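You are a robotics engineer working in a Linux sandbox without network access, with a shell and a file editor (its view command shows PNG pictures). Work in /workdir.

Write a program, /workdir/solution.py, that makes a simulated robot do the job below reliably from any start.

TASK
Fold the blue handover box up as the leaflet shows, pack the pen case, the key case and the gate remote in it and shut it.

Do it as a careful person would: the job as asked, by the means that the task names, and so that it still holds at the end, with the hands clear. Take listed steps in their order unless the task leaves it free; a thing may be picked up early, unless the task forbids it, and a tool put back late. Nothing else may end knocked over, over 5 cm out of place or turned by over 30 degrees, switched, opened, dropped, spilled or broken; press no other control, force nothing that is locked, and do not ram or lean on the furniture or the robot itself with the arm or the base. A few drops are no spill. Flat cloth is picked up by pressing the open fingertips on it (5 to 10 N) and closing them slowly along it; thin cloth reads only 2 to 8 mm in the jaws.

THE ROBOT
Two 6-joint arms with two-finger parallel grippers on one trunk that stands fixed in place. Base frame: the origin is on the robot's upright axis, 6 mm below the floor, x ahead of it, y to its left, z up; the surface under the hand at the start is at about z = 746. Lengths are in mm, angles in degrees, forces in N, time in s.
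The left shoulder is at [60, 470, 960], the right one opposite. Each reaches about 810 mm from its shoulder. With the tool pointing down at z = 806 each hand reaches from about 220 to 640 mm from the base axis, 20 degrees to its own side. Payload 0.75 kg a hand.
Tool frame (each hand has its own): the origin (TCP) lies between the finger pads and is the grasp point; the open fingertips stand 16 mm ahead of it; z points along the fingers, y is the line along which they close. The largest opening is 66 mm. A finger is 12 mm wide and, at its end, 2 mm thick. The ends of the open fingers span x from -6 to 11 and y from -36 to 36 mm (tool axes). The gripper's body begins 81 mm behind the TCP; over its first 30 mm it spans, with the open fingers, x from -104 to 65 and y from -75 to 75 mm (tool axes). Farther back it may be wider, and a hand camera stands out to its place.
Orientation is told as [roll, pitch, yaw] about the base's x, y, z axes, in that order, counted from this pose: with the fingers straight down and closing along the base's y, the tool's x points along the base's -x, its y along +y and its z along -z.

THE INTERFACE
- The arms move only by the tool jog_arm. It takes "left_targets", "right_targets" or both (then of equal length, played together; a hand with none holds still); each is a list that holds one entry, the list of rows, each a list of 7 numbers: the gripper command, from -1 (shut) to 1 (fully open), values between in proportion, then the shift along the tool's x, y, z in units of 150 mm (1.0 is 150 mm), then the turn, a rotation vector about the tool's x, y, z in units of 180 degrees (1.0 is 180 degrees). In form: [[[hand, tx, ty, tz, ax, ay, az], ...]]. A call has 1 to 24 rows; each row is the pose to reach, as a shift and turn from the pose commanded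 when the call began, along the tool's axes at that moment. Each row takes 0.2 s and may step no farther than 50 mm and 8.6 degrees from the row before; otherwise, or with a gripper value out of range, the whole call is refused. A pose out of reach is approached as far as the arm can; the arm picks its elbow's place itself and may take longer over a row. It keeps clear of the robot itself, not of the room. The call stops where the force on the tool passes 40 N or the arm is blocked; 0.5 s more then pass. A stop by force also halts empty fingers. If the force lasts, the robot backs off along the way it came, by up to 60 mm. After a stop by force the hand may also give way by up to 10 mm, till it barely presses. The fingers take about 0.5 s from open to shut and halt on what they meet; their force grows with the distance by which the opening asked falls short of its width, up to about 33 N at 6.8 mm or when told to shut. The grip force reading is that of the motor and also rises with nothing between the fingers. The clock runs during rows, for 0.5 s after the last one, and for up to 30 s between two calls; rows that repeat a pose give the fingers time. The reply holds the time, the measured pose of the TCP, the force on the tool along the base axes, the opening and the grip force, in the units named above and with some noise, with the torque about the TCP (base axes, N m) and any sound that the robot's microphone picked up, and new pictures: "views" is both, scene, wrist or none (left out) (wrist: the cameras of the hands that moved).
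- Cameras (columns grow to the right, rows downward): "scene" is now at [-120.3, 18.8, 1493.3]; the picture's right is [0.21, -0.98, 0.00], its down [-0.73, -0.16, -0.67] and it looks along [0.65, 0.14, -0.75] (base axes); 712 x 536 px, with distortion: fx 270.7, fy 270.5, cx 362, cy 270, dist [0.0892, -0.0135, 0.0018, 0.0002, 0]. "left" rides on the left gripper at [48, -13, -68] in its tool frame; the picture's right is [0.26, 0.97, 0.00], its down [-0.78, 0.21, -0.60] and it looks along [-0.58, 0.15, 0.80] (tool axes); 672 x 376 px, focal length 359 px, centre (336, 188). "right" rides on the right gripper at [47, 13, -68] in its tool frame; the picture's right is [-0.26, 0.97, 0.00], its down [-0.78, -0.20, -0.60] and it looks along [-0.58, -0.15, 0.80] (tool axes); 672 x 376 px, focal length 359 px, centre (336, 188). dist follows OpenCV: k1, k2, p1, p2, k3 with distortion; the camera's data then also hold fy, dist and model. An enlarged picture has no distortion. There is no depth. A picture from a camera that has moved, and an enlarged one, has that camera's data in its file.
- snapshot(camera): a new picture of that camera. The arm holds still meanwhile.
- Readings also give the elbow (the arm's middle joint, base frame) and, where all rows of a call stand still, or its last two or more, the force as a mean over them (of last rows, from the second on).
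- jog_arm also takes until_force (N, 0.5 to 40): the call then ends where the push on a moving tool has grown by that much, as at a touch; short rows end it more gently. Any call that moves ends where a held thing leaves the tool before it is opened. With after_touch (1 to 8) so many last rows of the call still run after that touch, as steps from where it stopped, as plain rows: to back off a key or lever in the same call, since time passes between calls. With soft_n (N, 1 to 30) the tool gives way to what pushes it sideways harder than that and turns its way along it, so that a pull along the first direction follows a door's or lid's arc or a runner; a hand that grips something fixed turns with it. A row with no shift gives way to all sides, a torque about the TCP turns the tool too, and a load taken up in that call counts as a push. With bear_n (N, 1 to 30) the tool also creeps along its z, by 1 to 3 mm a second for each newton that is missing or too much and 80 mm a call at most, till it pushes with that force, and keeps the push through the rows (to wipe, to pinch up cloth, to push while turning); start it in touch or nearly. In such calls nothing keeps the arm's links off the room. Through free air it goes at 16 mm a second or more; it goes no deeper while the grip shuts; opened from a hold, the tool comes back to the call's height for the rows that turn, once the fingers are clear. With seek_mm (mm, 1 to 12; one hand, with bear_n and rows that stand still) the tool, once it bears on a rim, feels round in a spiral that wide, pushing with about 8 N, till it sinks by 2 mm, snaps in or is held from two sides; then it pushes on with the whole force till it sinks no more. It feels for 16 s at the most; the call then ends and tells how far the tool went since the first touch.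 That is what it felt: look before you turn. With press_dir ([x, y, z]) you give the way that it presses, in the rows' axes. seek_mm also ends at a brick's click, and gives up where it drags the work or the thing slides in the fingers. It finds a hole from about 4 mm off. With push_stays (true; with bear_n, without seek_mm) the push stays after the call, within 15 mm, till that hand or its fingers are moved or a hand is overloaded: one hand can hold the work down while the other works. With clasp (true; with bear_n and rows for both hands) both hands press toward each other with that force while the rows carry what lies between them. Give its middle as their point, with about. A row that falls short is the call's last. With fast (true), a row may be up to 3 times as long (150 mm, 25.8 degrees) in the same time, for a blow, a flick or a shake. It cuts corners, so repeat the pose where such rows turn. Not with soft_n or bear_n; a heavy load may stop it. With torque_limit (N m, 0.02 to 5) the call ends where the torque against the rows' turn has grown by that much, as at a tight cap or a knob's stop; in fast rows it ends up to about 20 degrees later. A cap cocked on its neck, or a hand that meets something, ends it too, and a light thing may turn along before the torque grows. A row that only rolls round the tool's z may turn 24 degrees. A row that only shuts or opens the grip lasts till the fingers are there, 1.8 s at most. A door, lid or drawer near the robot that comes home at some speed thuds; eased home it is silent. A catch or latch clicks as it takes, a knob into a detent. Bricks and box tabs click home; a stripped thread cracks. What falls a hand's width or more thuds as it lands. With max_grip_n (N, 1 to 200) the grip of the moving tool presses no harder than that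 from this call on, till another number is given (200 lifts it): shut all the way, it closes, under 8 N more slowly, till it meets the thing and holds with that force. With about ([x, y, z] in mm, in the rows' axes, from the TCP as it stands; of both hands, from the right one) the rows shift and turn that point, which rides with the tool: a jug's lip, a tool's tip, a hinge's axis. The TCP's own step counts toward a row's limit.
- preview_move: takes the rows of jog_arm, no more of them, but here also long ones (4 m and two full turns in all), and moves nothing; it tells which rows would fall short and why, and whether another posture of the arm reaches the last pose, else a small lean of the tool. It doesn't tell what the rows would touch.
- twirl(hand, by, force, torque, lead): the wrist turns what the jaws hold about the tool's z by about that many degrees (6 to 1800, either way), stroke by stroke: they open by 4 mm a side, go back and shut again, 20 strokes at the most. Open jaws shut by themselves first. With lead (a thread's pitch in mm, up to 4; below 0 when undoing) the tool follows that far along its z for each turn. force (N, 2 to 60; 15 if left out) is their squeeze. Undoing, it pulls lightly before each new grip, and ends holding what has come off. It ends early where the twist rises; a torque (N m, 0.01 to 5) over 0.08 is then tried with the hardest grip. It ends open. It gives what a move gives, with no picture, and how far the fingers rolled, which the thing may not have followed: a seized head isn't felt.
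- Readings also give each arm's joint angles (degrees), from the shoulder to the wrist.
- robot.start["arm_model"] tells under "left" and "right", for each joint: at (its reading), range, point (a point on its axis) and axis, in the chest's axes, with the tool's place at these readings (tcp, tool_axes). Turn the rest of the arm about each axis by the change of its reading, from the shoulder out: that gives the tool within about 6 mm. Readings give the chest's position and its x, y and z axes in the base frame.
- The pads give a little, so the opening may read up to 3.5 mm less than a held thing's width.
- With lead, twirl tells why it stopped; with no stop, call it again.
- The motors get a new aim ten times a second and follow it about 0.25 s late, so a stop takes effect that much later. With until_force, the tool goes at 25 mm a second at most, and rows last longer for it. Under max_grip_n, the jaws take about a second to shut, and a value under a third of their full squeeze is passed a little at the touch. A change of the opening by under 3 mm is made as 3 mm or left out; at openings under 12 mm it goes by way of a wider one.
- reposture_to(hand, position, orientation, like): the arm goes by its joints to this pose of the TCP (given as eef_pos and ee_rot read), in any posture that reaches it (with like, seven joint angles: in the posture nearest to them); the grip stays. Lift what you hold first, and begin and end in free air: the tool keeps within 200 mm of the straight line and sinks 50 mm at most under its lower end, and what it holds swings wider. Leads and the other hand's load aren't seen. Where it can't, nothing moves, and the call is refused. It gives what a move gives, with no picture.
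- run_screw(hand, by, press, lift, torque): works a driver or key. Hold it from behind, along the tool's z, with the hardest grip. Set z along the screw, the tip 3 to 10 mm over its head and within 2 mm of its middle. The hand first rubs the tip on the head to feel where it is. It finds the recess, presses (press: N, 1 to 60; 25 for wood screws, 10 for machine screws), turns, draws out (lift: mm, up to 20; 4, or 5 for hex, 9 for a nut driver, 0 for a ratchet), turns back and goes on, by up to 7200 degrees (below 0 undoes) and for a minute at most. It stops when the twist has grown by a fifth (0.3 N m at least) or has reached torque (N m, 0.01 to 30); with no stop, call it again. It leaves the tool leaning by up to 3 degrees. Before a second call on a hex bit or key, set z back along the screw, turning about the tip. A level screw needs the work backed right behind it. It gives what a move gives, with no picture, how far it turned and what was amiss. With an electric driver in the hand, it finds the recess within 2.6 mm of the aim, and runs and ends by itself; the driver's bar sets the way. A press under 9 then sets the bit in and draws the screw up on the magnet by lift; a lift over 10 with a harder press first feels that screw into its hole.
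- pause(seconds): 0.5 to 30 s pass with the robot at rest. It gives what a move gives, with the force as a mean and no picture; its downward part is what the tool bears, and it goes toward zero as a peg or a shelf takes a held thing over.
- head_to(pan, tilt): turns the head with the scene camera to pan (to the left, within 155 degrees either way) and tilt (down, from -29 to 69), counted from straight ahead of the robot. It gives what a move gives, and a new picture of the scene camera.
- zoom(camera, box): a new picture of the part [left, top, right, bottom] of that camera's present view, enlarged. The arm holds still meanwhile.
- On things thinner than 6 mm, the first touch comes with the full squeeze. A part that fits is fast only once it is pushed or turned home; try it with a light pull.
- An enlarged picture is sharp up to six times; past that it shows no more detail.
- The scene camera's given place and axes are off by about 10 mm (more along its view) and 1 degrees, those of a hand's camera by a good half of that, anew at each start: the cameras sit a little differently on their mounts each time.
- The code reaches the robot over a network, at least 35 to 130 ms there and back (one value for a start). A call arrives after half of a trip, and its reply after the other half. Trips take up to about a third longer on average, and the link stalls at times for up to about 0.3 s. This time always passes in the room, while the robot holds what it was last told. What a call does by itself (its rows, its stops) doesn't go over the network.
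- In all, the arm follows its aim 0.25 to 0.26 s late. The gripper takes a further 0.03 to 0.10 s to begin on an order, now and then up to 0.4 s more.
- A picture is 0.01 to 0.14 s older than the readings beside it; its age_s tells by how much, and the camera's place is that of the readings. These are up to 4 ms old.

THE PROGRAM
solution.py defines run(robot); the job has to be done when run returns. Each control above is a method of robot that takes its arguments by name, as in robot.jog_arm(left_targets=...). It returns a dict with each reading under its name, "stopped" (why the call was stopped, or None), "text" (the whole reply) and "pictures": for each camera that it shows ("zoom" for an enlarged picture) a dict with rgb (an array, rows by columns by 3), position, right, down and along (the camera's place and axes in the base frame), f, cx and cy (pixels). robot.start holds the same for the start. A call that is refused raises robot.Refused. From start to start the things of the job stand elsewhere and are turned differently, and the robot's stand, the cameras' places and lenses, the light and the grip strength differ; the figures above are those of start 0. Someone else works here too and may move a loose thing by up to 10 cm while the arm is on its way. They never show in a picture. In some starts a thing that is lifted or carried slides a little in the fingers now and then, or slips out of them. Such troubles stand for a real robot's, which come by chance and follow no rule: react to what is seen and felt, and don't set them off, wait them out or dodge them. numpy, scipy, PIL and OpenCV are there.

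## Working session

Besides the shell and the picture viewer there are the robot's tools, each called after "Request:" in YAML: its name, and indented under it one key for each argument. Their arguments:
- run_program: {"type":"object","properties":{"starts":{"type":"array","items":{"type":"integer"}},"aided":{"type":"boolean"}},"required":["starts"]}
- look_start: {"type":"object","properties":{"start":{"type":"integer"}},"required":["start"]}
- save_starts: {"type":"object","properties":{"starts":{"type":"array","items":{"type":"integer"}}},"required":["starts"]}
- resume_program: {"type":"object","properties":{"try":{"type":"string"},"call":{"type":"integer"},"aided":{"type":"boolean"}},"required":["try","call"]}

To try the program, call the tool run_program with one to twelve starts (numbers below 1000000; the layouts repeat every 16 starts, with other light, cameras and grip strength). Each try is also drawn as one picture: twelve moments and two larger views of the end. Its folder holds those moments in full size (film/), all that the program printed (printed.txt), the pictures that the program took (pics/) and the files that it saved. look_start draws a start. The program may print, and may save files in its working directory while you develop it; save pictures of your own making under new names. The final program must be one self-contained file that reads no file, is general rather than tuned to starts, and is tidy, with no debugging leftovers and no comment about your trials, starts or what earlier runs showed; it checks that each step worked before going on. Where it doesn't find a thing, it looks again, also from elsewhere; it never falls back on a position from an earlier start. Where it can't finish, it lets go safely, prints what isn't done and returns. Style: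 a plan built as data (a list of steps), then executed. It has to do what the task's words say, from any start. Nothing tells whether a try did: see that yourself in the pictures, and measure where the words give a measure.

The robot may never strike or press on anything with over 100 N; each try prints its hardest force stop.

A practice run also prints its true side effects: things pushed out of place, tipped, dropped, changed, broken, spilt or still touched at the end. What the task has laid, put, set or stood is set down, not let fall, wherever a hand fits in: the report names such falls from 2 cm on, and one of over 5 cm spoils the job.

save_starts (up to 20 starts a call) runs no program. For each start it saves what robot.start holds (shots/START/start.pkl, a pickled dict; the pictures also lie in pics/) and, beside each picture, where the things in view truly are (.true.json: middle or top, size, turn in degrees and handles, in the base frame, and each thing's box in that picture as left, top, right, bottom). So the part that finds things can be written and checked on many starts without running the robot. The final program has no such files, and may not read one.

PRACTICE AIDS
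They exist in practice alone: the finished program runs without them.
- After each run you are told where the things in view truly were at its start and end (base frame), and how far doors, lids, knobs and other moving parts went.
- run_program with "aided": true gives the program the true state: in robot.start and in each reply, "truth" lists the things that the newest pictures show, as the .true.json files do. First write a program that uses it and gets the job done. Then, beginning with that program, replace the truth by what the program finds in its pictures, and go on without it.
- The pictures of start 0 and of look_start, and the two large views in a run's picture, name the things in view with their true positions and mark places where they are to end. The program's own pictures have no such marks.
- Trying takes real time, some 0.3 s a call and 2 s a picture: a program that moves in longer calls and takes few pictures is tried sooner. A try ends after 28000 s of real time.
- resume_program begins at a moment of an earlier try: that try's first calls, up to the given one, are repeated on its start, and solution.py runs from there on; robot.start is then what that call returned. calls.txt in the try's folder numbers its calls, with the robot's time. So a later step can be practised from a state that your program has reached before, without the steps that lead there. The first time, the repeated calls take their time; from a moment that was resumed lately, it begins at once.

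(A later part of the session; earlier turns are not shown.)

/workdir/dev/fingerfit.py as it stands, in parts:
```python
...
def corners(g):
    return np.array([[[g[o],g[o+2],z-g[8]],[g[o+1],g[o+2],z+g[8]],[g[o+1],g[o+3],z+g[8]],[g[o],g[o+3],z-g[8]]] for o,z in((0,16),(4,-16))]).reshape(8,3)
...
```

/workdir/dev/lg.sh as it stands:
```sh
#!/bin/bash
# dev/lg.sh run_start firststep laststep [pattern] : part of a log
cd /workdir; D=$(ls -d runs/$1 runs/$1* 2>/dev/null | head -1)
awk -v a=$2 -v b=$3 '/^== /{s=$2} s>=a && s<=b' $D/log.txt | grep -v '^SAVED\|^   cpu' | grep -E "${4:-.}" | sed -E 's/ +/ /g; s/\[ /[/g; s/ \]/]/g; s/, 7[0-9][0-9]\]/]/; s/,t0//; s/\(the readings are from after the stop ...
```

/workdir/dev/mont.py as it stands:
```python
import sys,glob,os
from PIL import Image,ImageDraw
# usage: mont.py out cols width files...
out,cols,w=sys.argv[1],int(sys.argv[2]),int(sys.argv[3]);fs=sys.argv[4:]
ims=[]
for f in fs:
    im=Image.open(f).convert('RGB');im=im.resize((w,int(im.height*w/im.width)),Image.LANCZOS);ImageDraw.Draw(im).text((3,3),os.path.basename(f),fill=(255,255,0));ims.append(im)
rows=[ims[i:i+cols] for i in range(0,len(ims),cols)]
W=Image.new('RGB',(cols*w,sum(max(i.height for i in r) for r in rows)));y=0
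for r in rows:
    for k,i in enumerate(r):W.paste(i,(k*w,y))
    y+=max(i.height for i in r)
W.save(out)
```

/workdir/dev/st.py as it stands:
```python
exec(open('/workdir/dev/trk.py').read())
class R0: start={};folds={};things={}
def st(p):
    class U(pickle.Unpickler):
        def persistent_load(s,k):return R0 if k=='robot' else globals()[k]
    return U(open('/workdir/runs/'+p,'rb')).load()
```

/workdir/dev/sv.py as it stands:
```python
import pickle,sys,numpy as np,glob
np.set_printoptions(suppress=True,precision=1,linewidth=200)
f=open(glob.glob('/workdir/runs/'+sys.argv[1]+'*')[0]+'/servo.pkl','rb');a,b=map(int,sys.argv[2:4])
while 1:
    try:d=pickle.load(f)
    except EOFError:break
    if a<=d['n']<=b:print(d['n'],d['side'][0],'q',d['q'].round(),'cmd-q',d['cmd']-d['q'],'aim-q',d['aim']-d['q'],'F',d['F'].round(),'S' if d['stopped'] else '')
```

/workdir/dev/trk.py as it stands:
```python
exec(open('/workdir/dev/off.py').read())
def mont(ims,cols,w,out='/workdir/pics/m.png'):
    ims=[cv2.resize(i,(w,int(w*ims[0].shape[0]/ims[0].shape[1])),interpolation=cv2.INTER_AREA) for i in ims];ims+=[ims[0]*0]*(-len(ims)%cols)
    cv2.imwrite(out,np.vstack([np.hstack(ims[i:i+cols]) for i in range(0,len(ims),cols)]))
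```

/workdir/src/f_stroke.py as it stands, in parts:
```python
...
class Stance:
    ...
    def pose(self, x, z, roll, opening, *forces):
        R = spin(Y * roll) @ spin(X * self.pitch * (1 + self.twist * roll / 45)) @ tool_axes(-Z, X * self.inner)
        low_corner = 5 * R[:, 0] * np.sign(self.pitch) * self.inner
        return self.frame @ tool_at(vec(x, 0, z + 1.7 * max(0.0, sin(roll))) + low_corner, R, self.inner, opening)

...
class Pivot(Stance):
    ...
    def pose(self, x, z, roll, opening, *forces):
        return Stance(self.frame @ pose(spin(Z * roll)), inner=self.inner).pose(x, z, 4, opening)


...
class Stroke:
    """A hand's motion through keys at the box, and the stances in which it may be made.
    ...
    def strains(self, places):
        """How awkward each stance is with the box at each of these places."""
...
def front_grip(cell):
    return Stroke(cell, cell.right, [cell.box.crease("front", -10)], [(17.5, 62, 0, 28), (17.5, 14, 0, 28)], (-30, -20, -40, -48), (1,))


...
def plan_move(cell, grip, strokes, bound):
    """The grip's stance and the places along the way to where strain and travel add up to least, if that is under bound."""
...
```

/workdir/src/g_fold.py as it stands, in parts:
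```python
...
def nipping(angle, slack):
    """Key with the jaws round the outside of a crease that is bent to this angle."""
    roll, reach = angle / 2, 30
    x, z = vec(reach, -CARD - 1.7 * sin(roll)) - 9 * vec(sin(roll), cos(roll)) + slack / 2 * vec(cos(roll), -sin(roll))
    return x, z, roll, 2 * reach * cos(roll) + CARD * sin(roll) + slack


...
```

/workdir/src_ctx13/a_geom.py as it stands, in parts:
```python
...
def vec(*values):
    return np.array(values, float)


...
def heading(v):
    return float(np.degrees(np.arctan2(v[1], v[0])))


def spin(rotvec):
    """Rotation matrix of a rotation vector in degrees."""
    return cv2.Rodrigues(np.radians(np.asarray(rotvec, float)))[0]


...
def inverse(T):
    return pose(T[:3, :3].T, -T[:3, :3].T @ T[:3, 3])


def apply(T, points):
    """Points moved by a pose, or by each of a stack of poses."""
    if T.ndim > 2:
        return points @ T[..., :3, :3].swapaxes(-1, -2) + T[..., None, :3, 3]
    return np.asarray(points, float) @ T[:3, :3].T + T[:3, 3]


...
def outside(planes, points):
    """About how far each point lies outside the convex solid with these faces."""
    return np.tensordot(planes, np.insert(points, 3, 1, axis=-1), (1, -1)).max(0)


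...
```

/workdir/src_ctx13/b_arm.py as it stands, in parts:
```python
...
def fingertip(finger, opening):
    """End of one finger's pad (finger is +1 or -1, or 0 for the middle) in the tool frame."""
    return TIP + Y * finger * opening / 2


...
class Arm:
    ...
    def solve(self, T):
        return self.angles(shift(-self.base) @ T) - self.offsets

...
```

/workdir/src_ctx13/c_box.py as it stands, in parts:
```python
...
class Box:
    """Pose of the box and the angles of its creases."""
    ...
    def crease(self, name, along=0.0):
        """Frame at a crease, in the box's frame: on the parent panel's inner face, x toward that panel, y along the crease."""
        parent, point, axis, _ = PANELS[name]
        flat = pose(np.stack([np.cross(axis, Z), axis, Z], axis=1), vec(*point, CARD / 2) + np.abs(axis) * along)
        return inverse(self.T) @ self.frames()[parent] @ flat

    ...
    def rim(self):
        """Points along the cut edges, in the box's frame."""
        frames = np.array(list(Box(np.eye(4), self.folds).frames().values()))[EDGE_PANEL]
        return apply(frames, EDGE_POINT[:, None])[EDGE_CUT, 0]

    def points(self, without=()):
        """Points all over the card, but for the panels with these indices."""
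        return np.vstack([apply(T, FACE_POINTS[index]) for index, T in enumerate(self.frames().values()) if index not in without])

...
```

```bash
cd /workdir && rm -f pics/m.png; python3 dev/mont.py pics/m.png 3 640 runs/096_start1/my/{0423,0433,0435}.png runs/096_start8/my/{0470,0473,0516}.png; cat src/d_vision.py | sed -n 1,215p
```

```text
# ---------------------------------------------------------------- seeing

def camera_pose(picture):
    return pose(squared(np.stack([picture["right"], picture["down"], picture["along"]], axis=1)), picture["position"])


class View:
    """A picture with the pose of its camera."""

    def __init__(self, picture, T):
        self.picture, self.T = picture, T
        self.rgb = picture["rgb"].astype(np.float32)
        self.light = self.rgb.max(axis=2)
        tint = self.rgb[..., 2] - self.rgb[..., 0]
        card = tint > np.maximum(18, 0.3 * self.light)
        self.blue = np.clip(tint / np.median(np.append(tint[card], 60)), -1, 1.2).astype(np.float32)
        hue = tint / (self.rgb[..., 2] + self.rgb[..., 0] + 20)
        self.card = (hue / np.median(np.append(hue[card], 0.38))).astype(np.float32)
        self.hidden = np.zeros(hue.shape, np.float32)

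    def hide(self, solids):
        """Leave out what these convex solids cover."""
        for corners in solids:
            hull = cv2.convexHull(np.clip(self.project(corners), -9999, 9999).astype(np.int32))
            cv2.fillConvexPoly(self.hidden, hull, 1)
        self.hidden = cv2.dilate(self.hidden, np.ones((int(self.picture["f"] / 70),) * 2))

    def project(self, points):
        p = self.picture
        local = apply(inverse(self.T), points)
        xy = local[..., :2] / np.maximum(local[..., 2:], 1.0)
        if "dist" in p:
            r2 = np.minimum((xy ** 2).sum(-1, keepdims=True), 3)
            xy = xy * (1 + p["dist"][0] * r2 + p["dist"][1] * r2 ** 2)
        return xy * (p["f"], p.get("fy", p["f"])) + (p["cx"] - 0.5, p["cy"] - 0.5)

    def sample(self, image, pixels, outside=np.nan):
        pixels = np.clip(pixels, -99, 9999).astype(np.float32)
        return cv2.remap(image, pixels[..., 0], pixels[..., 1], cv2.INTER_LINEAR, borderValue=outside)

    def from_above(self, image, corner, shape, cell):
        """The image laid on the level plane through corner; rows run along y, columns along x."""
        rows, columns = np.indices(shape)
        return self.sample(image, self.project(corner + cell * (columns[..., None] * X + rows[..., None] * Y)), 0)

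    def slopes(self, points, normals):
        """Pixels along the image normals for each millimetre that the points move."""
        here = self.project(points)
        return np.stack([((self.project(points + 0.1 * axis) - here) * normals).sum(1) * 10 for axis in (X, Y, Z)], axis=1)

    def colours(self, white):
        """Hue (degrees from red), saturation and brightness, with the light's colour taken out."""
        hue, saturation, brightness = cv2.split(cv2.cvtColor(cv2.GaussianBlur(self.rgb, (0, 0), 0.8) / white, cv2.COLOR_RGB2HSV))
        return wrap(hue), saturation, brightness


def twist_columns(slopes, points, frame):
    """Change of each edge's place for a shift (mm) and turn (degrees) of the points in this frame."""
    turning = np.radians(np.cross(points - frame[:3, 3], slopes))
    return np.hstack([slopes @ frame[:3, :3], turning @ frame[:3, :3]])


def robust_step(J, misses, scale, drift, doubt):
    """Gauss-Newton step that discounts outliers and pulls back toward the first guess."""
    step, prior = np.zeros(J.shape[1]), 1 / np.square(doubt)
    for spread in (3, 2, 1.4, 1, 1):
        weights = 1 / (1 + ((misses - J @ step) / (scale * spread)) ** 2) ** 2 / (2 * scale) ** 2
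        H = J.T @ (J * weights[:, None])
        step = np.linalg.solve(H + np.diag(prior), J.T @ (weights * misses) - prior * drift)
    return step, H


def finger_edges(view, reach):
    """Outline points of the open fingers, their image normals, and how far off the picture shows them."""
    points, normals = [], []
    for finger in (1, -1):
        corners = (FINGER[:8] + Y * OPEN / 2) * (1, finger, 1)
        pixels = view.project(corners)
        hull = cv2.convexHull(pixels.astype(np.float32), returnPoints=False)[:, 0]
        for a, b in zip(hull, np.roll(hull, -1)):
            if min(a, b) < 4:
                run = pixels[b] - pixels[a]
                count = 1 + int(norm(run) / 4)
                points += [corners[a] + (corners[b] - corners[a]) * (k + 0.5) / count for k in range(count)]
                normals += [unit(vec(run[1], -run[0]))] * count
    points, normals = np.array(points), np.array(normals)
    offsets = np.arange(-reach - 3, reach + 3.1, 0.5)
    light = view.sample(view.light, view.project(points)[:, None] + normals[:, None] * offsets[:, None], 0)
    root = np.sqrt(np.minimum(light, 100))
    rise = np.where(root[:, :-10] < 7.5, root[:, 10:] - root[:, :-10], 0)
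    window = rise.argmax(1)[:, None] + np.arange(10)
    weights = np.maximum(np.take_along_axis(np.diff(light), window, axis=1), 1e-3) ** 2
    misses = (weights * (offsets[window] + 0.25)).sum(1) / weights.sum(1)
    found = rise.max(1) > 2.5
    return points[found], normals[found], misses[found]


def fit_mount(views, mount):
    """True pose of a hand camera in the tool frame, from how the open fingers look."""
    drift = np.zeros(6)
    for reach in (70, 50, 30, 15, 8, 4, 3):
        rows, misses = [], []
        for view in views:
            view.T = inverse(small_pose(drift)) @ mount
            points, normals, miss = finger_edges(view, reach)
            rows.append(twist_columns(view.slopes(points, normals), points, np.eye(4)))
            misses.append(miss)
        drift += robust_step(np.vstack(rows), np.concatenate(misses), reach / 4, drift, vec(6, 6, 6, 0.15, 0.15, 0.15))[0]
    return inverse(small_pose(drift)) @ mount


def outline_fit(view, votes, solids, centre, span, cell, yaws, ring, share=1.0):
    """Slide and turn the outline of convex solids over a picture's votes, laid on the level plane through centre.

    Returns how well the votes inside it and in a ring round it agree, from -1 to 1, and the pose.
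    For a full score, this share of both has to be in view."""
    def shadow(corners, yaw):
        rays = corners @ spin(Z * yaw).T - eye
        return (eye - rays * eye[2] / rays[:, 2:])[:, :2] / cell

    eye, count = view.T[:3, 3] - centre, int(span / cell)
    half = 2 + int(max(np.abs(shadow(np.vstack(solids), yaw)).max() for yaw in yaws) + ring / cell)
    corner, size = centre - cell * (half + count) * (X + Y), (2 * (half + count) + 1,) * 2
    chart, seen = [view.from_above(np.float32(weight * (1 - view.hidden)), corner, size, cell) for weight in (votes, 1)]
    chart, fits = cv2.GaussianBlur(chart, (0, 0), 0.7), []
    for yaw in yaws:
        shape = np.zeros((2 * half + 1,) * 2, np.float32)
        for solid in solids:
            cv2.fillConvexPoly(shape, cv2.convexHull(np.round((shadow(solid, yaw) + half) * 8).astype(np.int32)), 1, shift=3)
        pattern = 2 * shape - cv2.dilate(shape, cv2.getStructuringElement(cv2.MORPH_ELLIPSE, (1 + 2 * round(ring / cell),) * 2))
        area = share * np.abs(pattern).sum()
        if share < 1:
            area = np.maximum(area, cv2.matchTemplate(seen, np.abs(pattern), cv2.TM_CCORR))
        _, score, _, place = cv2.minMaxLoc(cv2.matchTemplate(chart, pattern, cv2.TM_CCORR) / area)
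        fits.append((score, pose(spin(Z * yaw), centre + cell * vec(place[0] - count, place[1] - count, 0))))
    return max(fits, key=lambda fit: fit[0])


def find_box(view, boxes, span):
    """Of these ways for the box to be folded, the one that fits best within span of where it was, roughly placed; or None."""
    votes = np.where(view.card > 0.5, 1.0, -1.0 * (view.light > 75))
    fits = [(*outline_fit(view, votes, box.solids(), box.T[:3, 3], span, 5.0, range(0, 360, 3), 15), box.folds) for box in boxes]
    score, T, folds = max(fits, key=lambda fit: fit[0])
    return Box(T, folds) if score > 0.5 else None


def rim_edges(view, reach):
    """Rim points of the flat blank, their image normals, and how far off the picture shows them."""
    points = EDGE_POINT[EDGE_CUT] + Z * CARD / 2
    pixels = view.project(points)
    run = unit(view.project(points + np.cross(Z, EDGE_OUT[EDGE_CUT])) - pixels)
    normals = np.stack([-run[:, 1], run[:, 0]], axis=1)
    offsets = np.arange(-reach - 6, reach + 6.1, 0.5)
    probes = pixels[:, None] + normals[:, None] * offsets[:, None]
    blue, light = view.sample(view.blue, probes), view.sample(view.light, probes)
    before, after = blue[:, 12:-13] - 0.3, blue[:, 13:-12] - 0.3
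    edge = ((before >= 0) & (after < 0) & (blue[:, 6:-19] > 0.55) & (np.minimum(blue[:, 19:-6], blue[:, 25:]) < 0)
            & (np.maximum(light[:, 19:-6], light[:, 25:]) > 70))
    places = np.where(edge, offsets[12:-13] + 0.5 * before / (before - after + 1e-9), np.inf)
    misses = places[np.arange(len(points)), np.abs(places).argmin(1)]
    found = np.isfinite(misses)
    return points[found], normals[found], misses[found]


def fit_camera(view):
    """Refine view.T, a camera's pose in the flat blank's frame. Returns the fit's weight matrix, or None."""
    for reach in (60, 50, 40, 30, 20, 12, 8, 5, 3, 3):
        points, normals, misses = rim_edges(view, reach)
        J = -twist_columns(view.slopes(points, normals), points, view.T)
        step, H = robust_step(J, misses, reach / 5, np.zeros(6), vec(12, 12, 12, 4, 4, 4))
        view.T = view.T @ small_pose(step)
    if (np.abs(misses) < 0.7).sum() < max(90, 0.75 * len(misses)):
        return None
    return np.linalg.cholesky(np.linalg.inv(np.linalg.inv(H) + np.diag([0.1] * 3 + [0.004] * 3))).T


class Edges:
    """The edges of the box at which a picture should turn from blue to something else."""

    def __init__(self, view, box, panels=range(len(NAMES))):
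        chosen = np.flatnonzero(np.isin(EDGE_PANEL, list(panels)))
        panel, eye = EDGE_PANEL[chosen], view.T[:3, 3]
        frames = np.array(list(box.frames().values()))[panel]
        middle = np.einsum("nij,nj->ni", frames[:, :3, :3], EDGE_POINT[chosen]) + frames[:, :3, 3]
        out, face = np.einsum("nij,nj->ni", frames[:, :3, :3], EDGE_OUT[chosen]), frames[:, :3, 2]
        face = face * np.sign(((eye - middle) * face).sum(1, keepdims=True))
        along = np.cross(face, out)
        across = np.cross(along, unit(eye - middle))
        length, across = np.linalg.norm(across, axis=1), unit(across)
        near, far = middle + face * CARD / 2, middle - face * CARD / 2
        hits, depths = box.cast(eye, np.vstack([near - 5 * across, near + 2 * across, far + 2.5 * across]) - eye)
        (inside, beside, beyond), behind = hits.reshape(3, -1), depths.reshape(3, -1) > 1
        striped = EDGE_CUT[chosen] & ((face * across).sum(1) < -0.5) & behind[1]
        backed = (inside == panel) | (striped & (inside >= 0) & behind[0])
        points, along = np.vstack([near, far]), np.vstack([along, -along])
        pixels = view.project(points)
        keep = np.append(backed & ((beside < 0) | striped), striped & (beyond >= 0) & behind[2])
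        keep &= view.sample(view.hidden, pixels[None], 1)[0] < 0.1
        self.view, self.points, self.pixels = view, points[keep], pixels[keep]
        self.panel, self.length = np.tile(panel, 2)[keep], np.tile(length, 2)[keep]
        run = (view.project(points + along) - pixels)[keep]
        self.normals = unit(np.stack([-run[:, 1], run[:, 0]], axis=1))

    def crossings(self, reach):
        """For each pixel step along the normals, the offset at which the blue ends there, or infinity."""
        offsets = np.arange(-reach - 2, reach + 1.1)
        if not len(self.points):
            return np.zeros((0, 2 * reach + 1))
        card = self.view.sample(self.view.card, self.pixels[:, None] + self.normals[:, None] * offsets[:, None]) - 0.4
        before, after = card[:, 2:-1], card[:, 3:]
        return np.where((before >= 0) & (after < 0) & (card[:, :-3] > 0.1), offsets[2:-1] + before / (before - after + 1e-9), np.inf)

    def misses(self, reach):
```

View /workdir/pics/m.png

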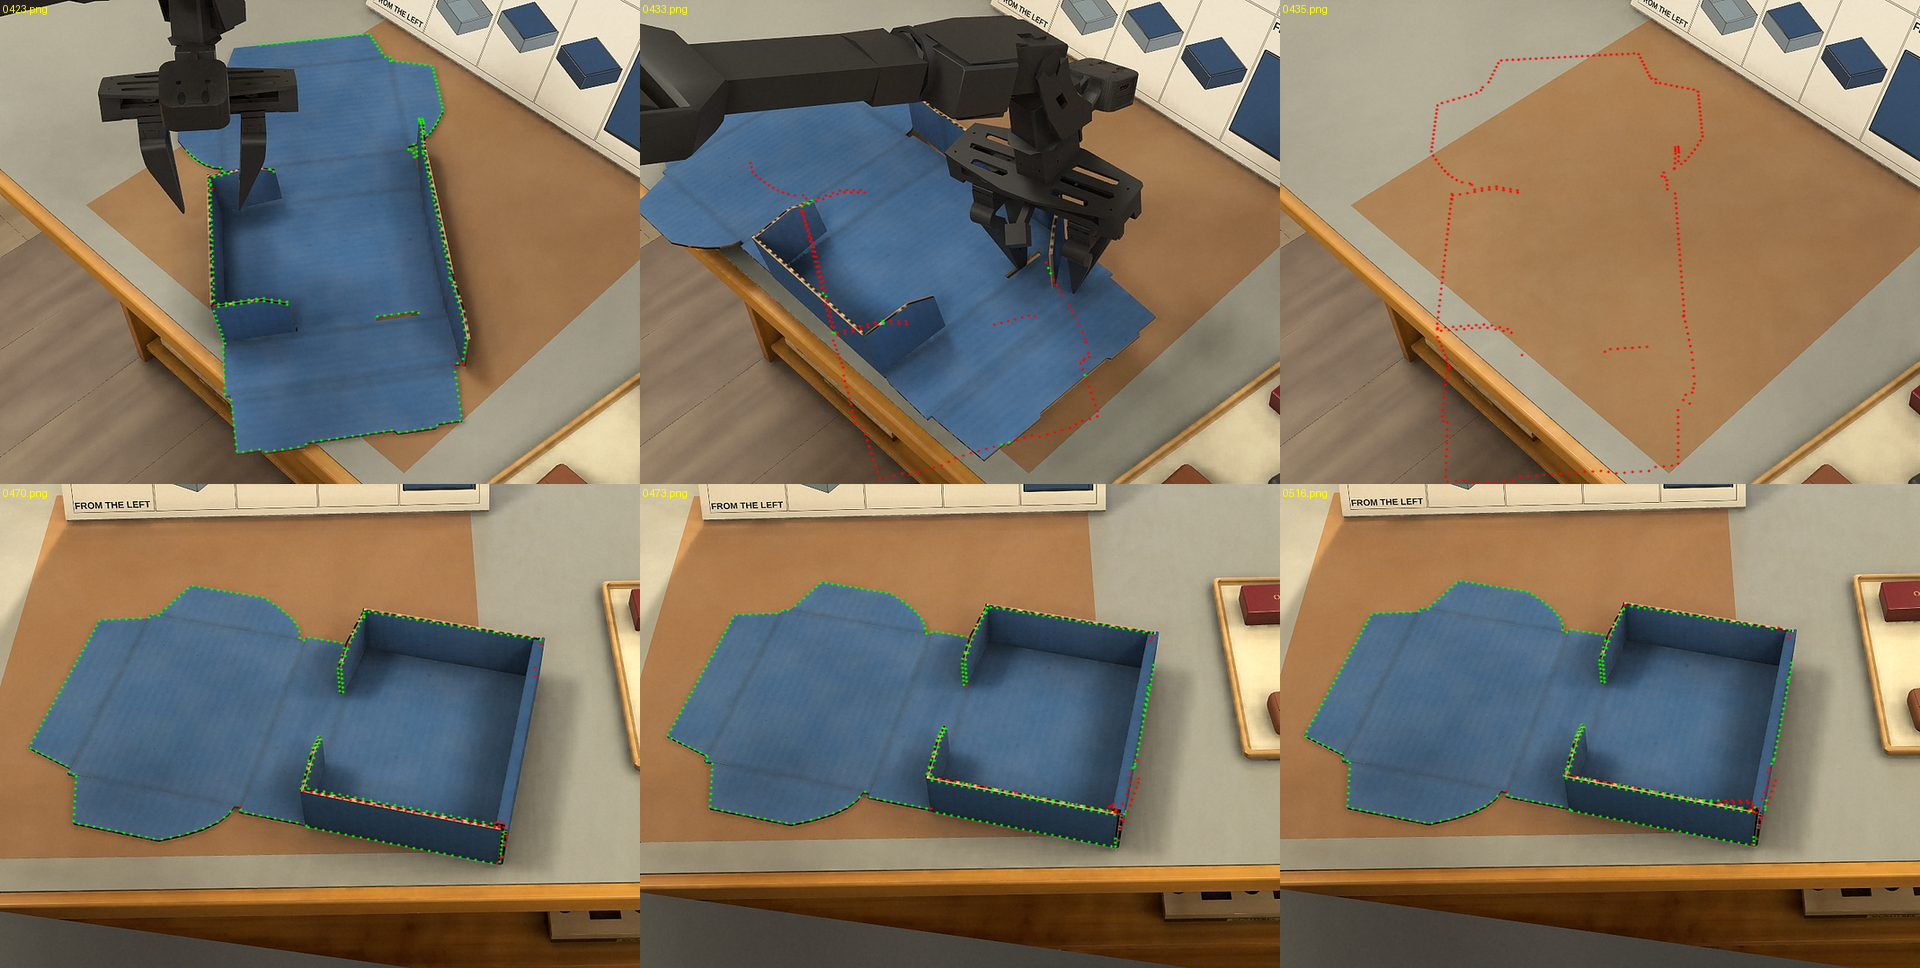

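```bash
cd /workdir && sed -n 215,276p src/d_vision.py; python3 dev/sv.py 096_start19 876 890 | cut -c1-220; sed -n 878,892p runs/096_start19/calls.txt | cut -c1-200; rm -f pics/m.png; python3 dev/mont.py pics/m.png 3 640 runs/096_start19/my/{876_nipped,0880,889_nipped}.png
```

```text
    def misses(self, reach):
        places = self.crossings(reach)
        return places[np.arange(len(places)), np.abs(places).argmin(1)]

    def score(self, slack):
        """Length of edge that is where it should be, less a part of the length that is not."""
        return float(self.length @ (np.exp(-(self.misses(int(2 * slack)) / slack) ** 2) - 0.3))

    def agree(self, least, share=0.5):
        """Whether this share of the edges, and this many samples of them, are where they should be."""
        return (np.abs(self.misses(3)) < 1.8).sum() >= max(least, share * len(self.points))


def slid(view, box, panels):
    """The box shifted and turned on the table to where these panels fit best."""
    edges, reach = Edges(view, box, panels), 70
    near = cv2.distanceTransform(np.isinf(edges.crossings(reach)).astype(np.uint8).reshape(1, -1), cv2.DIST_L1, 3)
    if near is None:
        return box
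    votes = np.pad(np.exp(-(np.minimum(near, 15).reshape(len(edges.points), -1) / 3) ** 2), ((0, 0), (1, 1)))
    J = twist_columns(view.slopes(edges.points, edges.normals), edges.points, box.T)[:, [0, 1, 5]]
    moves = np.mgrid[-27:28:3, -27:28:3, -10:11].reshape(3, -1).T
    places = np.clip(np.round(J @ moves.T) + reach + 1, 0, 2 * reach + 2).astype(int)
    x, y, yaw = moves[(edges.length @ np.take_along_axis(votes, places, axis=1)).argmax()]
    return Box(box.T @ pose(spin(Z * yaw), (x, y, 0)), box.folds)


def refined(view, box, panels, doubts, reaches):
    """Fit the box's place and its creases to the edges of these panels; doubts tell how far each crease may give."""
    drift = np.zeros(2 + len(NAMES))
    for reach in reaches:
        edges, frames = Edges(view, box, panels), box.frames()
        misses, slopes = edges.misses(reach), view.slopes(edges.points, edges.normals)
        columns = list(twist_columns(slopes, edges.points, box.T)[:, [0, 1, 5]].T)
        for name in NAMES[1:]:
            turning = twist_columns(slopes, edges.points, frames[name] @ shift(vec(*PANELS[name][1], 0)))[:, 3:]
            columns.append(turning @ PANELS[name][2] * np.isin(edges.panel, carried_by(name)))
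        found = np.isfinite(misses)
        step = robust_step(np.transpose(columns)[found], misses[found], max(0.7, reach / 5), drift, np.append((10, 10, 4), doubts))[0]
        drift += step
        box = Box(box.T @ pose(spin(Z * step[2]), (*step[:2], 0)), {name: box.folds[name] + turn for name, turn in zip(NAMES[1:], step[3:])})
    return box


def track(view, box, loose):
    """The box as the picture shows it.

    loose gives a range of angles for each crease that was worked on; untouched and locked creases stay as they are."""
    def settled(open_names):
        return set(range(len(NAMES))).difference(*map(carried_by, open_names))

    waiting = [name for name in NAMES if name in loose]
    firm = {name: angle for name, angle in box.folds.items() if angle in (0, 90) and name not in loose}
    doubts = [1e-9 if name in firm else 6.0 if name in loose else 1.5 for name in NAMES[1:]]
    box = refined(view, slid(view, box, settled(waiting)), settled(waiting), doubts, (8, 5, 3))
    while waiting:
        name = waiting.pop(0)
        panels = settled(waiting).intersection(carried_by(name))
        choices = [box.folded({name: angle}) for angle in (*range(loose[name][0], loose[name][1] + 1, 3), box.folds[name])]
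        box = max(choices, key=lambda choice: Edges(view, choice, panels).score(4))
        box = refined(view, box, settled(waiting), doubts, (8, 4))
    return refined(view, box, settled(()), doubts, (4, 3)).folded(firm)
877 l q [   5.   51.  111.  -76.   98. -155.] cmd-q [ 0.2 -0.2  0.  -0.3  0.4 -0.4] aim-q [ 0.   0.1 -0.1 -0.   0.1 -0.2] F [ 1. -0.  0.] 
878 l q [  19.   54.  104.  -63.  104. -159.] cmd-q [ 0.1 -0.2 -0.7  0.2  0.4 -0.4] aim-q [-0.1  0.2 -0.3  0.2  0.  -0.2] F [-3. -2.  3.] 
881 l q [  22.   41.  117.  -65.  105. -161.] cmd-q [ 0.1 -1.6  0.2 -0.3 -0.1 -0.2] aim-q [-0.1 -0.1  0.1 -0.1 -0.3 -0.1] F [ 4.  1. -4.] 
882 l q [   8.   50.  118.  -80.   98. -151.] cmd-q [-2.7 -0.2 -0.1 -0.3 -0.1 -0. ] aim-q [-2.6  0.1  0.3 -0.1 -0.2 -0.2] F [-0.  8.  4.] 
883 l q [   4.   51.  118.  -80.   97. -151.] cmd-q [ 0.  -0.2  0.2  0.1 -0.1 -0.6] aim-q [ 2.1 -0.   0.1  0.4  0.  -0.5] F [ 0. -1.  2.] 
884 l q [   4.   51.  118.  -80.   97. -152.] cmd-q [ 0.2 -0.4  0.   0.2  0.3 -0.5] aim-q [ 2.1 -0.2 -0.1  0.3  0.4  0.1] F [ 2. -0.  0.] 
885 l q [   6.   51.  118.  -79.   97. -152.] cmd-q [ 0.2 -1.4 -0.1 -0.   0.3 -0.1] aim-q [ 0.1 -0.2 -0.1 -0.2  0.1  0.4] F [-0.  0. -2.] 
886 l q [   6.   51.  118.  -80.   97. -152.] cmd-q [ 0.2 -1.4 -0.2 -0.   0.4 -0.1] aim-q [ 0.  -0.  -0.1 -0.1  0.1  0.2] F [-0. -0. -4.] 
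887 l q [   3.   42.  116.  -65.   87. -133.] cmd-q [-0.2 -1.7 -0.3  0.1 -0.1 -0.2] aim-q [-0.1 -0.   0.3 -0.1 -0.2 -0. ] F [-0.  0. -4.] 
890 l q [   6.   50.  118.  -78.   97. -150.] cmd-q [ 0.1 -0.2  0.  -0.3  0.4 -0.5] aim-q [-0.1  0.2 -0.  -0.3  0.   0. ] F [-0. -0.  2.] 
878 1988.2 s jog_arm
879 1988.3 s zoom
880 1989.1 s zoom
881 1991.4 s jog_arm
882 1995.0 s jog_arm
883 1996.2 s jog_arm
884 1997.0 s jog_arm
885 1998.2 s jog_arm
886 1999.0 s jog_arm
887 2002.0 s jog_arm
888 2010.6 s pause
889 2010.9 s zoom
890 2013.5 s jog_arm
891 2015.9 s jog_arm
892 2016.0 s zoom
```

View /workdir/pics/m.png

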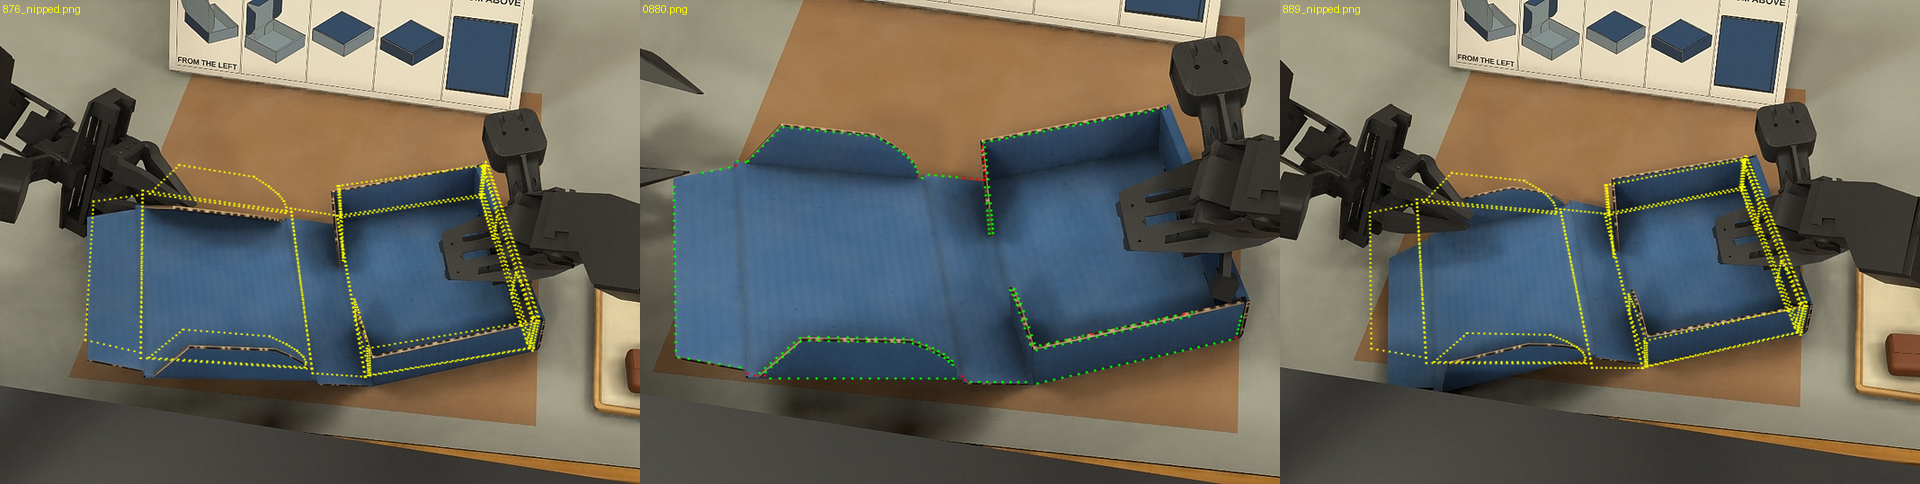

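```bash
cd /workdir && BOX=1 bash dev/lg.sh 096_start15 19 21 '.' | cut -c1-200 | head -50; cat > /tmp/a.py <<'E'
exec(open('/workdir/dev/st.py').read())
for i in range(1,30):
    cell,n,f,t=st(f'096_start15/state_{i}.pkl')
    k=[k for k in t if 'goods' in k]
    print(i,n,[(t[j]['centre'],t[j]['yaw']) for j in k], cell.box.T[:2,3].round(), round(heading(cell.box.T[:,0])))
print(cell.tray[:3,3],heading(cell.tray[:,0]),cell.left.base,cell.right.base)
E
python3 /tmp/a.py | awk 'NR==1||NR>12'; grep -h -A40 'heard: click' runs/09[26]_*/log.txt | grep -c 'not locked'
```

```text
== 19 raise the back wall
[454] look 388/435 [376. 162.] 41 B=-3.2(-0.0) lid=3.9(-0.0)
 plan 0.5 [376. 147.] 11 [0.0, 0.0]
 stroke right -30 1 0 0.0
[467] clamp tip [-3.8 -75.8 18.4] F [-6.1 -3.8 4.4] w 8.4 23.9 box[364, 143],40 I=92.5
[470] look 389/408 [373. 148.] 12 
 stroke left 0 -1 0 0.0
[478] under tip [2.3 299.2 20.] F [2.6 0.5 -4.6] w 66.0 0.1 box[359, 127],10 lid=4.2
[482] up tip [1. 80.2 223.3] F [-2.4 4.6 0.1] w 66.0 0.1 box[360, 128],10,t1 LB~87.7 B=80.2 lid=10.0 flap=2.2
[487] look 417/458 [373. 145.] 11 B=33.8 lid=2.9(0.1)
== 20 fold in the lid's left wing
[488] look 415/458 [373. 145.] 11 B=33.9 flap=1.1(1.4) LW=0.2
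 plan 0.4 [358. 130.] -9 [0.0, 0.0]
[491] look 447/483 [359. 131.] -9 
 stroke left -72 -1 0 0.0
[494] clamp tip [-122.8 216.4 97.5] F [-0.2 1.2 1.] w 1.9 23.6 box[346, 115],-9 B~36.3
[497] turned tip [-64.2 206.7 113.] F [-4.8 0.3 0.3] w 2.2 24.4 box[347, 115],-10 lid=-1.5 flap=-17.1 LW=144.6
[501] look 542/581 [360. 131.] -9 B=34.0 flap=-8.1(-6.4) LW=86.3(85.6)
== 21 crease the left wing well
[502] look 541/582 [360. 131.] -9 B=33.9 flap=-7.9(-6.4) LW=86.3(85.6)
 plan 0.2 [360. 131.] -9 [0.0, 0.2]
[503] look 538/579 [360. 131.] -9 
 stroke left -118.0 1 0 0.2
[509] nipped tip [-66.1 199. 88.1] F [-0. 1.9 -0.2] w 14.3 2.7 box[353, 113],-13 LW=141.8
[512] look 555/589 [366. 130.] -12 B=32.6 flap=-7.6(-6.3) LW=86.2(85.6)
 plan 1.0 [411. 130.] -2 [0.1, 0.2]
[520] look 554/596 [408. 127.] 0 
While trying to crease the left wing well: the left hand cannot get at the box
[521] trouble tip [-101.6 403.7 315.4] F [0.7 1. -2.8] w 63.5 0.0 box[395, 110],0 B=35.0 LW~85.6
[528] look 585/657 [408. 126.] 0 B=32.8(34.9) flap=-8.0(-6.3) LW=86.3(85.6)
 plan 0.4 [423. 126.] 0 [0.0, 0.2]
 stroke right -30 1 0 0.0
[536] clamp tip [-4.6 -75.8 17.6] F [-1.8 -3.3 1.7] w 8.4 24.3 box[395, 108],0 
[538] look 546/584 [425. 125.] 0 
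 stroke left -118.0 1 0 0.2
 TXT 544 stopped in row 11 (left hand): the held thing left the tool
 TXT 545 stopped in row 1 (left hand): the held thing left the tool
[548] nipped tip [-66. 199.1 86.9] F [0.4 0.7 1.1] w 14.6 2.4 box[423, 104],-4 LW=125.9
[551] look 547/591 [437. 120.] -3 B=31.9 flap=-7.9(-6.3) LW=88.7(88.1)
 plan 1.1 [407. 135.] -3 [0.4, 0.2]
[558] look 547/596 [394. 140.] -1 
While trying to crease the left wing well: the left hand cannot get at the box
[559] trouble tip [-92.5 389.7 315.6] F [1.7 1. -2.2] w 63.5 0.0 box[381, 124],-1 B=33.4 LW~88.1
[566] look 586/653 [394. 140.] -1 B=31.5(33.4) flap=-7.5(-6.3) LW=88.8(88.0)
 plan 0.8 [424. 125.] -1 [0.0, 0.2]
 stroke right -30 1 0 0.1
[577] clamp tip [-4.9 -72.9 17.6] F [0.7 1. 2.6] w 8.4 24.2 box[380, 126],-1 I=93.8
[579] look 550/588 [425. 129.] 0 
 stroke left -118.0 1 0 0.2
[587] nipped tip [-67. 201.3 83.3] F [-0.5 0.3 -5.2] w 13.3 4.0 box[420, 105],-4 LW=134.4
1 10 [([403.0, -115.0, 746.0], -65.0)] [365. 248.] -17
13 335 [([403.0, -115.0, 746.0], -65.0)] [422. 248.] 30
14 363 [([403.0, -115.0, 746.0], -65.0)] [410. 265.] 10
15 388 [([403.0, -115.0, 746.0], -65.0)] [370. 162.] 40
16 442 [([403.0, -115.0, 746.0], -65.0)] [369. 160.] 39
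17 443 [([403.0, -115.0, 746.0], -65.0)] [369. 160.] 39
18 453 [([403.0, -115.0, 746.0], -65.0)] [375. 161.] 41
19 487 [([403.0, -115.0, 746.0], -65.0)] [373. 145.] 11
20 501 [([403.0, -115.0, 746.0], -65.0)] [360. 131.] -9
21 662 [([403.0, -115.0, 746.0], -65.0)] [363. 136.] -14
22 684 [([403.0, -115.0, 746.0], -65.0)] [324. 151.] 9
23 874 [([414.0, -178.0, 746.0], -95.0)] [537.  43.] 54
24 902 [([414.0, -178.0, 746.0], -95.0)] [461. 136.] 22
25 944 [([414.0, -178.0, 746.0], -95.0)] [493.  57.] 71
26 966 [([414.0, -178.0, 746.0], -95.0)] [495.  56.] 72
27 1004 [([414.0, -178.0, 746.0], -95.0)] [378.  92.] 12
28 1010 [([414.0, -178.0, 746.0], -95.0)] [378.  92.] 12
29 1050 [([414.0, -178.0, 746.0], -95.0)] [377.  93.] 12
[ 414.1 -100.7  736.9] 117.0 [18.1 12.6 -3.1] [22.2 13.2 -3.1]
2
```

```bash
cd /workdir && BOX=1 bash dev/lg.sh 096_start15 22 23 '.' | cut -c1-130 | grep -v 'TXT\|stroke\|look' | head -60; cat > /tmp/a.py <<'E'
exec(open('/workdir/dev/st.py').read())
cell,n,f,t=st('096_start15/state_20.pkl')
cell.box.T=pose(spin(Z*0),vec(408,127,cell.box.T[2,3]))
s=-1;name=('wing',s)
keys = [nipping(86, 17)] + [nipping(angle, -1) for angle in np.linspace(86, 161, 9)]
k=Stroke(cell, cell.left, [cell.box.crease(name, 225)], keys, s * vec(126, 118, 133), (-s,), back=100)
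print(k.strains(cell.box.T[None]))
print(cell.left.solve(cell.box.T@k.poses[1]).round()[[0,1,-1]])
for o,p in cell.obstacles.items():print(o,outside(p,apply(cell.box.T,k.corners[1])).min())
P=inverse(k.stances[0].frame)@k.poses[0][-1]
print(keys[-1],apply(P,[fingertip(-s,keys[-1][3])+X*d for d in(-5,0,5)]))
E
python3 /tmp/a.py
```

```text
== 22 fold in the lid's right wing
 plan 0.9 [348. 151.] 6 [0.0, 0.0]
[677] clamp tip [120.8 228.9 79.4] F [-0.6 -0.1 2.6] w 1.9 23.9 box[312, 134],9 B~30.2 RW=-1.1
[680] turned tip [62.9 220.5 95.8] F [1.5 0.7 2.9] w 2.2 23.7 box[313, 135],8 flap=-14.2 RW=144.5
== 23 crease the right wing well
 plan 1.9 [429. 136.] 29 [0.0, 0.7]
[696] nipped tip [70.9 210.9 72.9] F [2.6 2.3 -2.] w 14.9 1.9 box[424, 117],32 B~28.5 RW=110.1
 plan 0.9 [439. 135.] 30 [0.1, 0.8]
[705] nipped tip [71.1 209.5 73.9] F [2.8 0.5 -3.7] w 12.1 0.4 box[420, 116],34 RW=99.9
 plan 1.5 [439. 135.] 30 [0.1, 1.4]
[714] nipped tip [70.2 210.8 74.8] F [1.8 1.9 -0.8] w 10.8 4.1 box[422, 116],32 RW=138.4
While trying to crease the right wing well: the wing leans out
[718] trouble tip [121.1 295.3 83.5] F [-2.8 0.1 2.6] w 60.5 0.1 box[426, 118],30 RW=85.5
 plan 2.5 [545. 45.] 50 [0.4, 0.0]
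[740] clamp tip [-4.7 -74.4 20.1] F [-6.5 -4.5 2.5] w 8.4 24.1 box[426, 117],29 I=95.0 B=31.0
[749] nipped tip [71.6 206.1 78.3] F [2.3 1.2 -4.1] w 13.9 0.3 box[530, 21],53 RW=102.1
 plan 0.6 [546. 41.] 51 [0.4, 0.0]
[758] nipped tip [71.5 203.6 82.5] F [1.4 0.8 0.2] w 12.7 5.2 box[529, 20],53 RW=128.1
 plan 0.7 [546. 41.] 51 [0.4, 0.0]
[767] nipped tip [71.6 201.8 85.2] F [1.8 1.8 -0.4] w 10.2 5.3 box[530, 20],53 lid=-0.5 RW=145.3
While trying to crease the right wing well: the wing leans out
[771] trouble tip [121.4 288.6 101.2] F [0.9 -1.6 -5.7] w 60.1 0.1 box[532, 22],50 RW=86.8
 plan 0.6 [547. 41.] 50 [0.4, 0.0]
[791] clamp tip [-5.8 -75.1 19.8] F [-7.8 1.2 3.3] w 8.4 23.9 box[534, 22],50 T=85.1 B=34.1
[800] nipped tip [70.2 199.4 87.5] F [2. -0.2 0.6] w 15.2 2.2 box[532, 18],53 RW=114.4
 plan 1.1 [532. 52.] 53 [0.4, 0.0]
[823] nipped tip [72.9 198.6 88.] F [1.6 2. -4.2] w 12.4 1.1 box[520, 28],53 RW=107.8
 plan 0.8 [536. 48.] 51 [0.3, 0.0]
[833] nipped tip [70.3 200.1 86.9] F [2.3 0. 2.5] w 10.2 6.9 box[520, 28],53 RW=143.5
While trying to crease the right wing well: the wing leans out
[837] trouble tip [130.1 283. 104.5] F [2. -1.6 -6.1] w 60.1 0.0 box[521, 29],52 RW=87.2
 plan 0.7 [535. 47.] 52 [0.3, 0.0]
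[861] clamp tip [-5.1 -77.1 19.9] F [-5.5 1.5 5.1] w 8.4 24.2 box[524, 27],52 I=96.1
[871] nipped tip [70.3 199. 87.9] F [0.1 1.2 -0.9] w 13.6 3.6 box[523, 25],54 RW=140.4
[[ 72.9  17.4 140.7]]
[[  40.   24.  151.  -68.   76.  134.]
 [  11.   31.  152.  -99.   75.  142.]
 [   3.   18.  158. -116.   59.  106.]]
plate 1.8906900493340686
left 36.981186637115826
right 687.1291541480498
tray 314.4394128516629
stand 204.10097317621822
(np.float64(21.040905783234578), np.float64(-5.6689711745907765), np.float64(80.5), np.float64(11.86171315625235)) [[29.   5.9 -2.7]
 [25.   2.9 -3.3]
 [21.   0.  -4. ]]
```

```bash
cd /workdir && cat > /tmp/a.py <<'E'
exec(open('/workdir/dev/st.py').read())
cell,n,f,t=st('096_start15/state_22.pkl')
z=cell.box.T[2,3]
cell.hold=None
cell.box.T=pose(spin(Z*30),vec(440,134,z))
s=1;name=('wing',s)
keys = [nipping(86, 17)] + [nipping(angle, -1) for angle in np.linspace(86, 157, 9)]
k=Stroke(cell, cell.left, [cell.box.crease(name, 225)], keys, s * vec(126, 118, 133), (-s,), back=100)
way,places=plan_move(cell,front_grip(cell),[k],60)
for T in places:
    print(T[:2,3].round(),round(heading(T[:,0])),outside(cell.obstacles['tray'],apply(T,cell.box.rim()[::9])).min().round(),outside(cell.obstacles['tray'],Box(T,cell.box.folds).points()).min().round())
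print(len(cell.box.rim()[::9]))
E
python3 /tmp/a.py; cat src/a_geom.py | sed -n 1,20p; grep -n 'def \(outside\|planes_of\|block\|sections\)' -A7 src/a_geom.py; grep -n 'rim()' src/*.py; ls runs/096_start15/my | grep '^07[3-9].*png\|^08[0-7].*png' | tr '\n' ' '
```

```text
  plan 0.6 [440. 134.] 30 [0.1, 0.5]
[440. 134.] 30 26.0 23.0
82
import itertools
import re

import cv2
import numpy as np
from scipy.ndimage import binary_fill_holes, binary_opening, grey_erosion
from scipy.optimize import least_squares
from scipy.spatial import ConvexHull
from scipy.spatial.transform import Rotation

# ---------------------------------------------------------------- poses

X, Y, Z = np.eye(3)
TOOL_DOWN = np.diag([-1.0, 1.0, -1.0])


def vec(*values):
    return np.array(values, float)


108:def sections(*slices):
109-    """Corners of a convex solid that is given as slices of (z, x range, y range)."""
110-    return np.array([(x, y, z) for z, xs, ys in slices for x in xs for y in ys], float)
111-
112-
113:def block(xs, ys, zs):
114-    return sections(*[(z, xs, ys) for z in zs])
115-
116-
117-def rounded(corners, radius):
118-    """Points on the solid grown by radius."""
119-    return (np.asarray(corners)[:, None] + radius * unit(block(*[(-1, 0, 1)] * 3))).reshape(-1, 3)
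120-
--
122:def planes_of(corners):
123-    return np.unique(ConvexHull(corners).equations.round(4), axis=0)
124-
125-
126:def outside(planes, points):
127-    """About how far each point lies outside the convex solid with these faces."""
128-    return np.tensordot(planes, np.insert(points, 3, 1, axis=-1), (1, -1)).max(0)
129-
130-
131-def level(T):
132-    return pose(spin(Z * heading(T[:3, 0])), T[:3, 3])
src/f_stroke.py:224:    room[chosen] = cell.room(apply(places[chosen], cell.box.rim()[::9]))
0731.png 0734.png 0743.png 0752.png 0753.png 0761.png 0762.png 0770.png 0784.png 0787.png 0792.png 0803.png 0814.png 0826.png 0827.png 0836.png 0851.png 0854.png 0862.png 0874.png 0875.png 
```

```bash
cd /workdir && rm -f pics/m.png; python3 dev/mont.py pics/m.png 3 560 runs/096_start15/my/{718_trouble,0734,0743,749_nipped,0787,0875}.png;  BOX=1 bash dev/lg.sh 096_start15 23 23 '.' | cut -c1-130 | sed -n '/^.718/,/^.749/p'; python3 dev/sv.py 096_start15 718 743 | cut -c1-200 | grep ' r '
```

```text
[718] trouble tip [121.1 295.3 83.5] F [-2.8 0.1 2.6] w 60.5 0.1 box[426, 118],30 RW=85.5
[731] look 627/718 [440. 135.] 30 B=29.5 flap=-8.4(-6.3) RW=86.6(85.5)
 plan 2.5 [545. 45.] 50 [0.4, 0.0]
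 stroke right -40 1 0 0.2
[740] clamp tip [-4.7 -74.4 20.1] F [-6.5 -4.5 2.5] w 8.4 24.1 box[426, 117],29 I=95.0 B=31.0
[743] look 541/576 [548. 43.] 49 
 stroke left 126.0 -1 0 0.0
[749] nipped tip [71.6 206.1 78.3] F [2.3 1.2 -4.1] w 13.9 0.3 box[530, 21],53 RW=102.1
725 r q [ 58.  59.  54. -24.  40.  41.] cmd-q [ 0.1 -1.5 -0.4 -0.3  0.   0. ] aim-q [ 0.1  0.  -0.  -0.2  0.2  0. ] F [ 2.  4. -2.] 
726 r q [ 60.  48.  66. -26.  40.  44.] cmd-q [ 0.4 -2.3 -0.6  0.1  0.8 -0.3] aim-q [ 0.3  0.1 -0.6  0.4  0.8 -0.5] F [ 5.  9. -3.] 
727 r q [ 60.  47.  65. -25.  42.  43.] cmd-q [ 0.4 -2.6 -1.   0.   0.1 -0.4] aim-q [ 0.3 -0.2 -0.3 -0.1  0.  -0.2] F [-0. -0. -4.] 
729 r q [  0.  -7. 100.  -8.  80.  -4.] cmd-q [-0.3 -1.5  0.2  0.3  0.  -0.4] aim-q [-0.2 -0.2  0.2  0.2 -0.1 -0.1] F [7. 1. 1.] 
730 r q [-17. -22. 110.  -3.  90. -18.] cmd-q [-0.3 -0.8  0.1  0.3  0.2 -0.2] aim-q [-0.2  0.1  0.1  0.1  0.1  0.1] F [ 4. -0.  1.] 
732 r q [ 44.  34.  76. -32.  43.  40.] cmd-q [-0.2 -0.6 -0.4 -0.6 -0.7  0.4] aim-q [-0.3 -0.2  0.3 -0.3 -0.4  0.2] F [-5. -5.  1.] 
733 r q [ 60.  49.  68. -40.  30.  56.] cmd-q [-0.1 -0.5 -0.6 -0.5 -0.6  0.4] aim-q [-0.2 -0.1  0.2 -0.2 -0.3  0.2] F [-4. -6.  2.] 
735 r q [ 60.  49.  68. -40.  30.  56.] cmd-q [-0.1 -0.6 -0.6 -0.5 -0.6  0.4] aim-q [-0.2 -0.1  0.2 -0.2 -0.3  0.2] F [-4. -7.  2.] 
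736 r q [ 60.  49.  68. -40.  30.  56.] cmd-q [-0.2 -2.   0.  -0.8 -0.6  0.6] aim-q [-0.1 -0.1  0.2 -0.3  0.   0.2] F [ 2.  4. -1.] 
737 r q [ 60.  49.  68. -40.  30.  56.] cmd-q [-0.1 -2.1 -0.  -0.9 -0.2  0.7] aim-q [ 0.1 -0.1 -0.1 -0.1  0.4  0.1] F [ 4.  8. -3.] 
738 r q [ 60.  54.  68. -47.  26.  63.] cmd-q [-0.1 -0.5 -0.9  0.4 -0.6 -0.5] aim-q [ 0.1  0.1 -0.4  1.2  0.  -1.1] F [-4. -5.  4.] 
739 r q [ 60.  54.  68. -47.  26.  63.] cmd-q [-0.  -0.4 -1.1  0.6 -0.2 -0.7] aim-q [ 0.1  0.1 -0.2  1.1  0.3 -0.9] F [-4. -7.  2.] 
740 r q [ 60.  54.  68. -45.  26.  62.] cmd-q [ 0.  -0.4 -0.7 -0.8 -0.1  1. ] aim-q [ 0.1  0.   0.2 -0.3  0.4  0.8] F [-4. -7.  2.] 
741 r q [ 45.  64.  47.   4.  27. -11.] cmd-q [-0.4 -2.1  0.1  0.1 -0.4 -0.2] aim-q [-0.2 -0.8  0.7  0.4  0.  -0.3] F [ 9. 11. -2.] 
742 r q [ 40.  58.  60.  13.  21. -24.] cmd-q [-0.1 -0.3 -1.1  0.5 -0.3 -0.3] aim-q [ 0.   0.2 -0.2  0.8  0.4 -0.4] F [-7. -5.  2.] 
```

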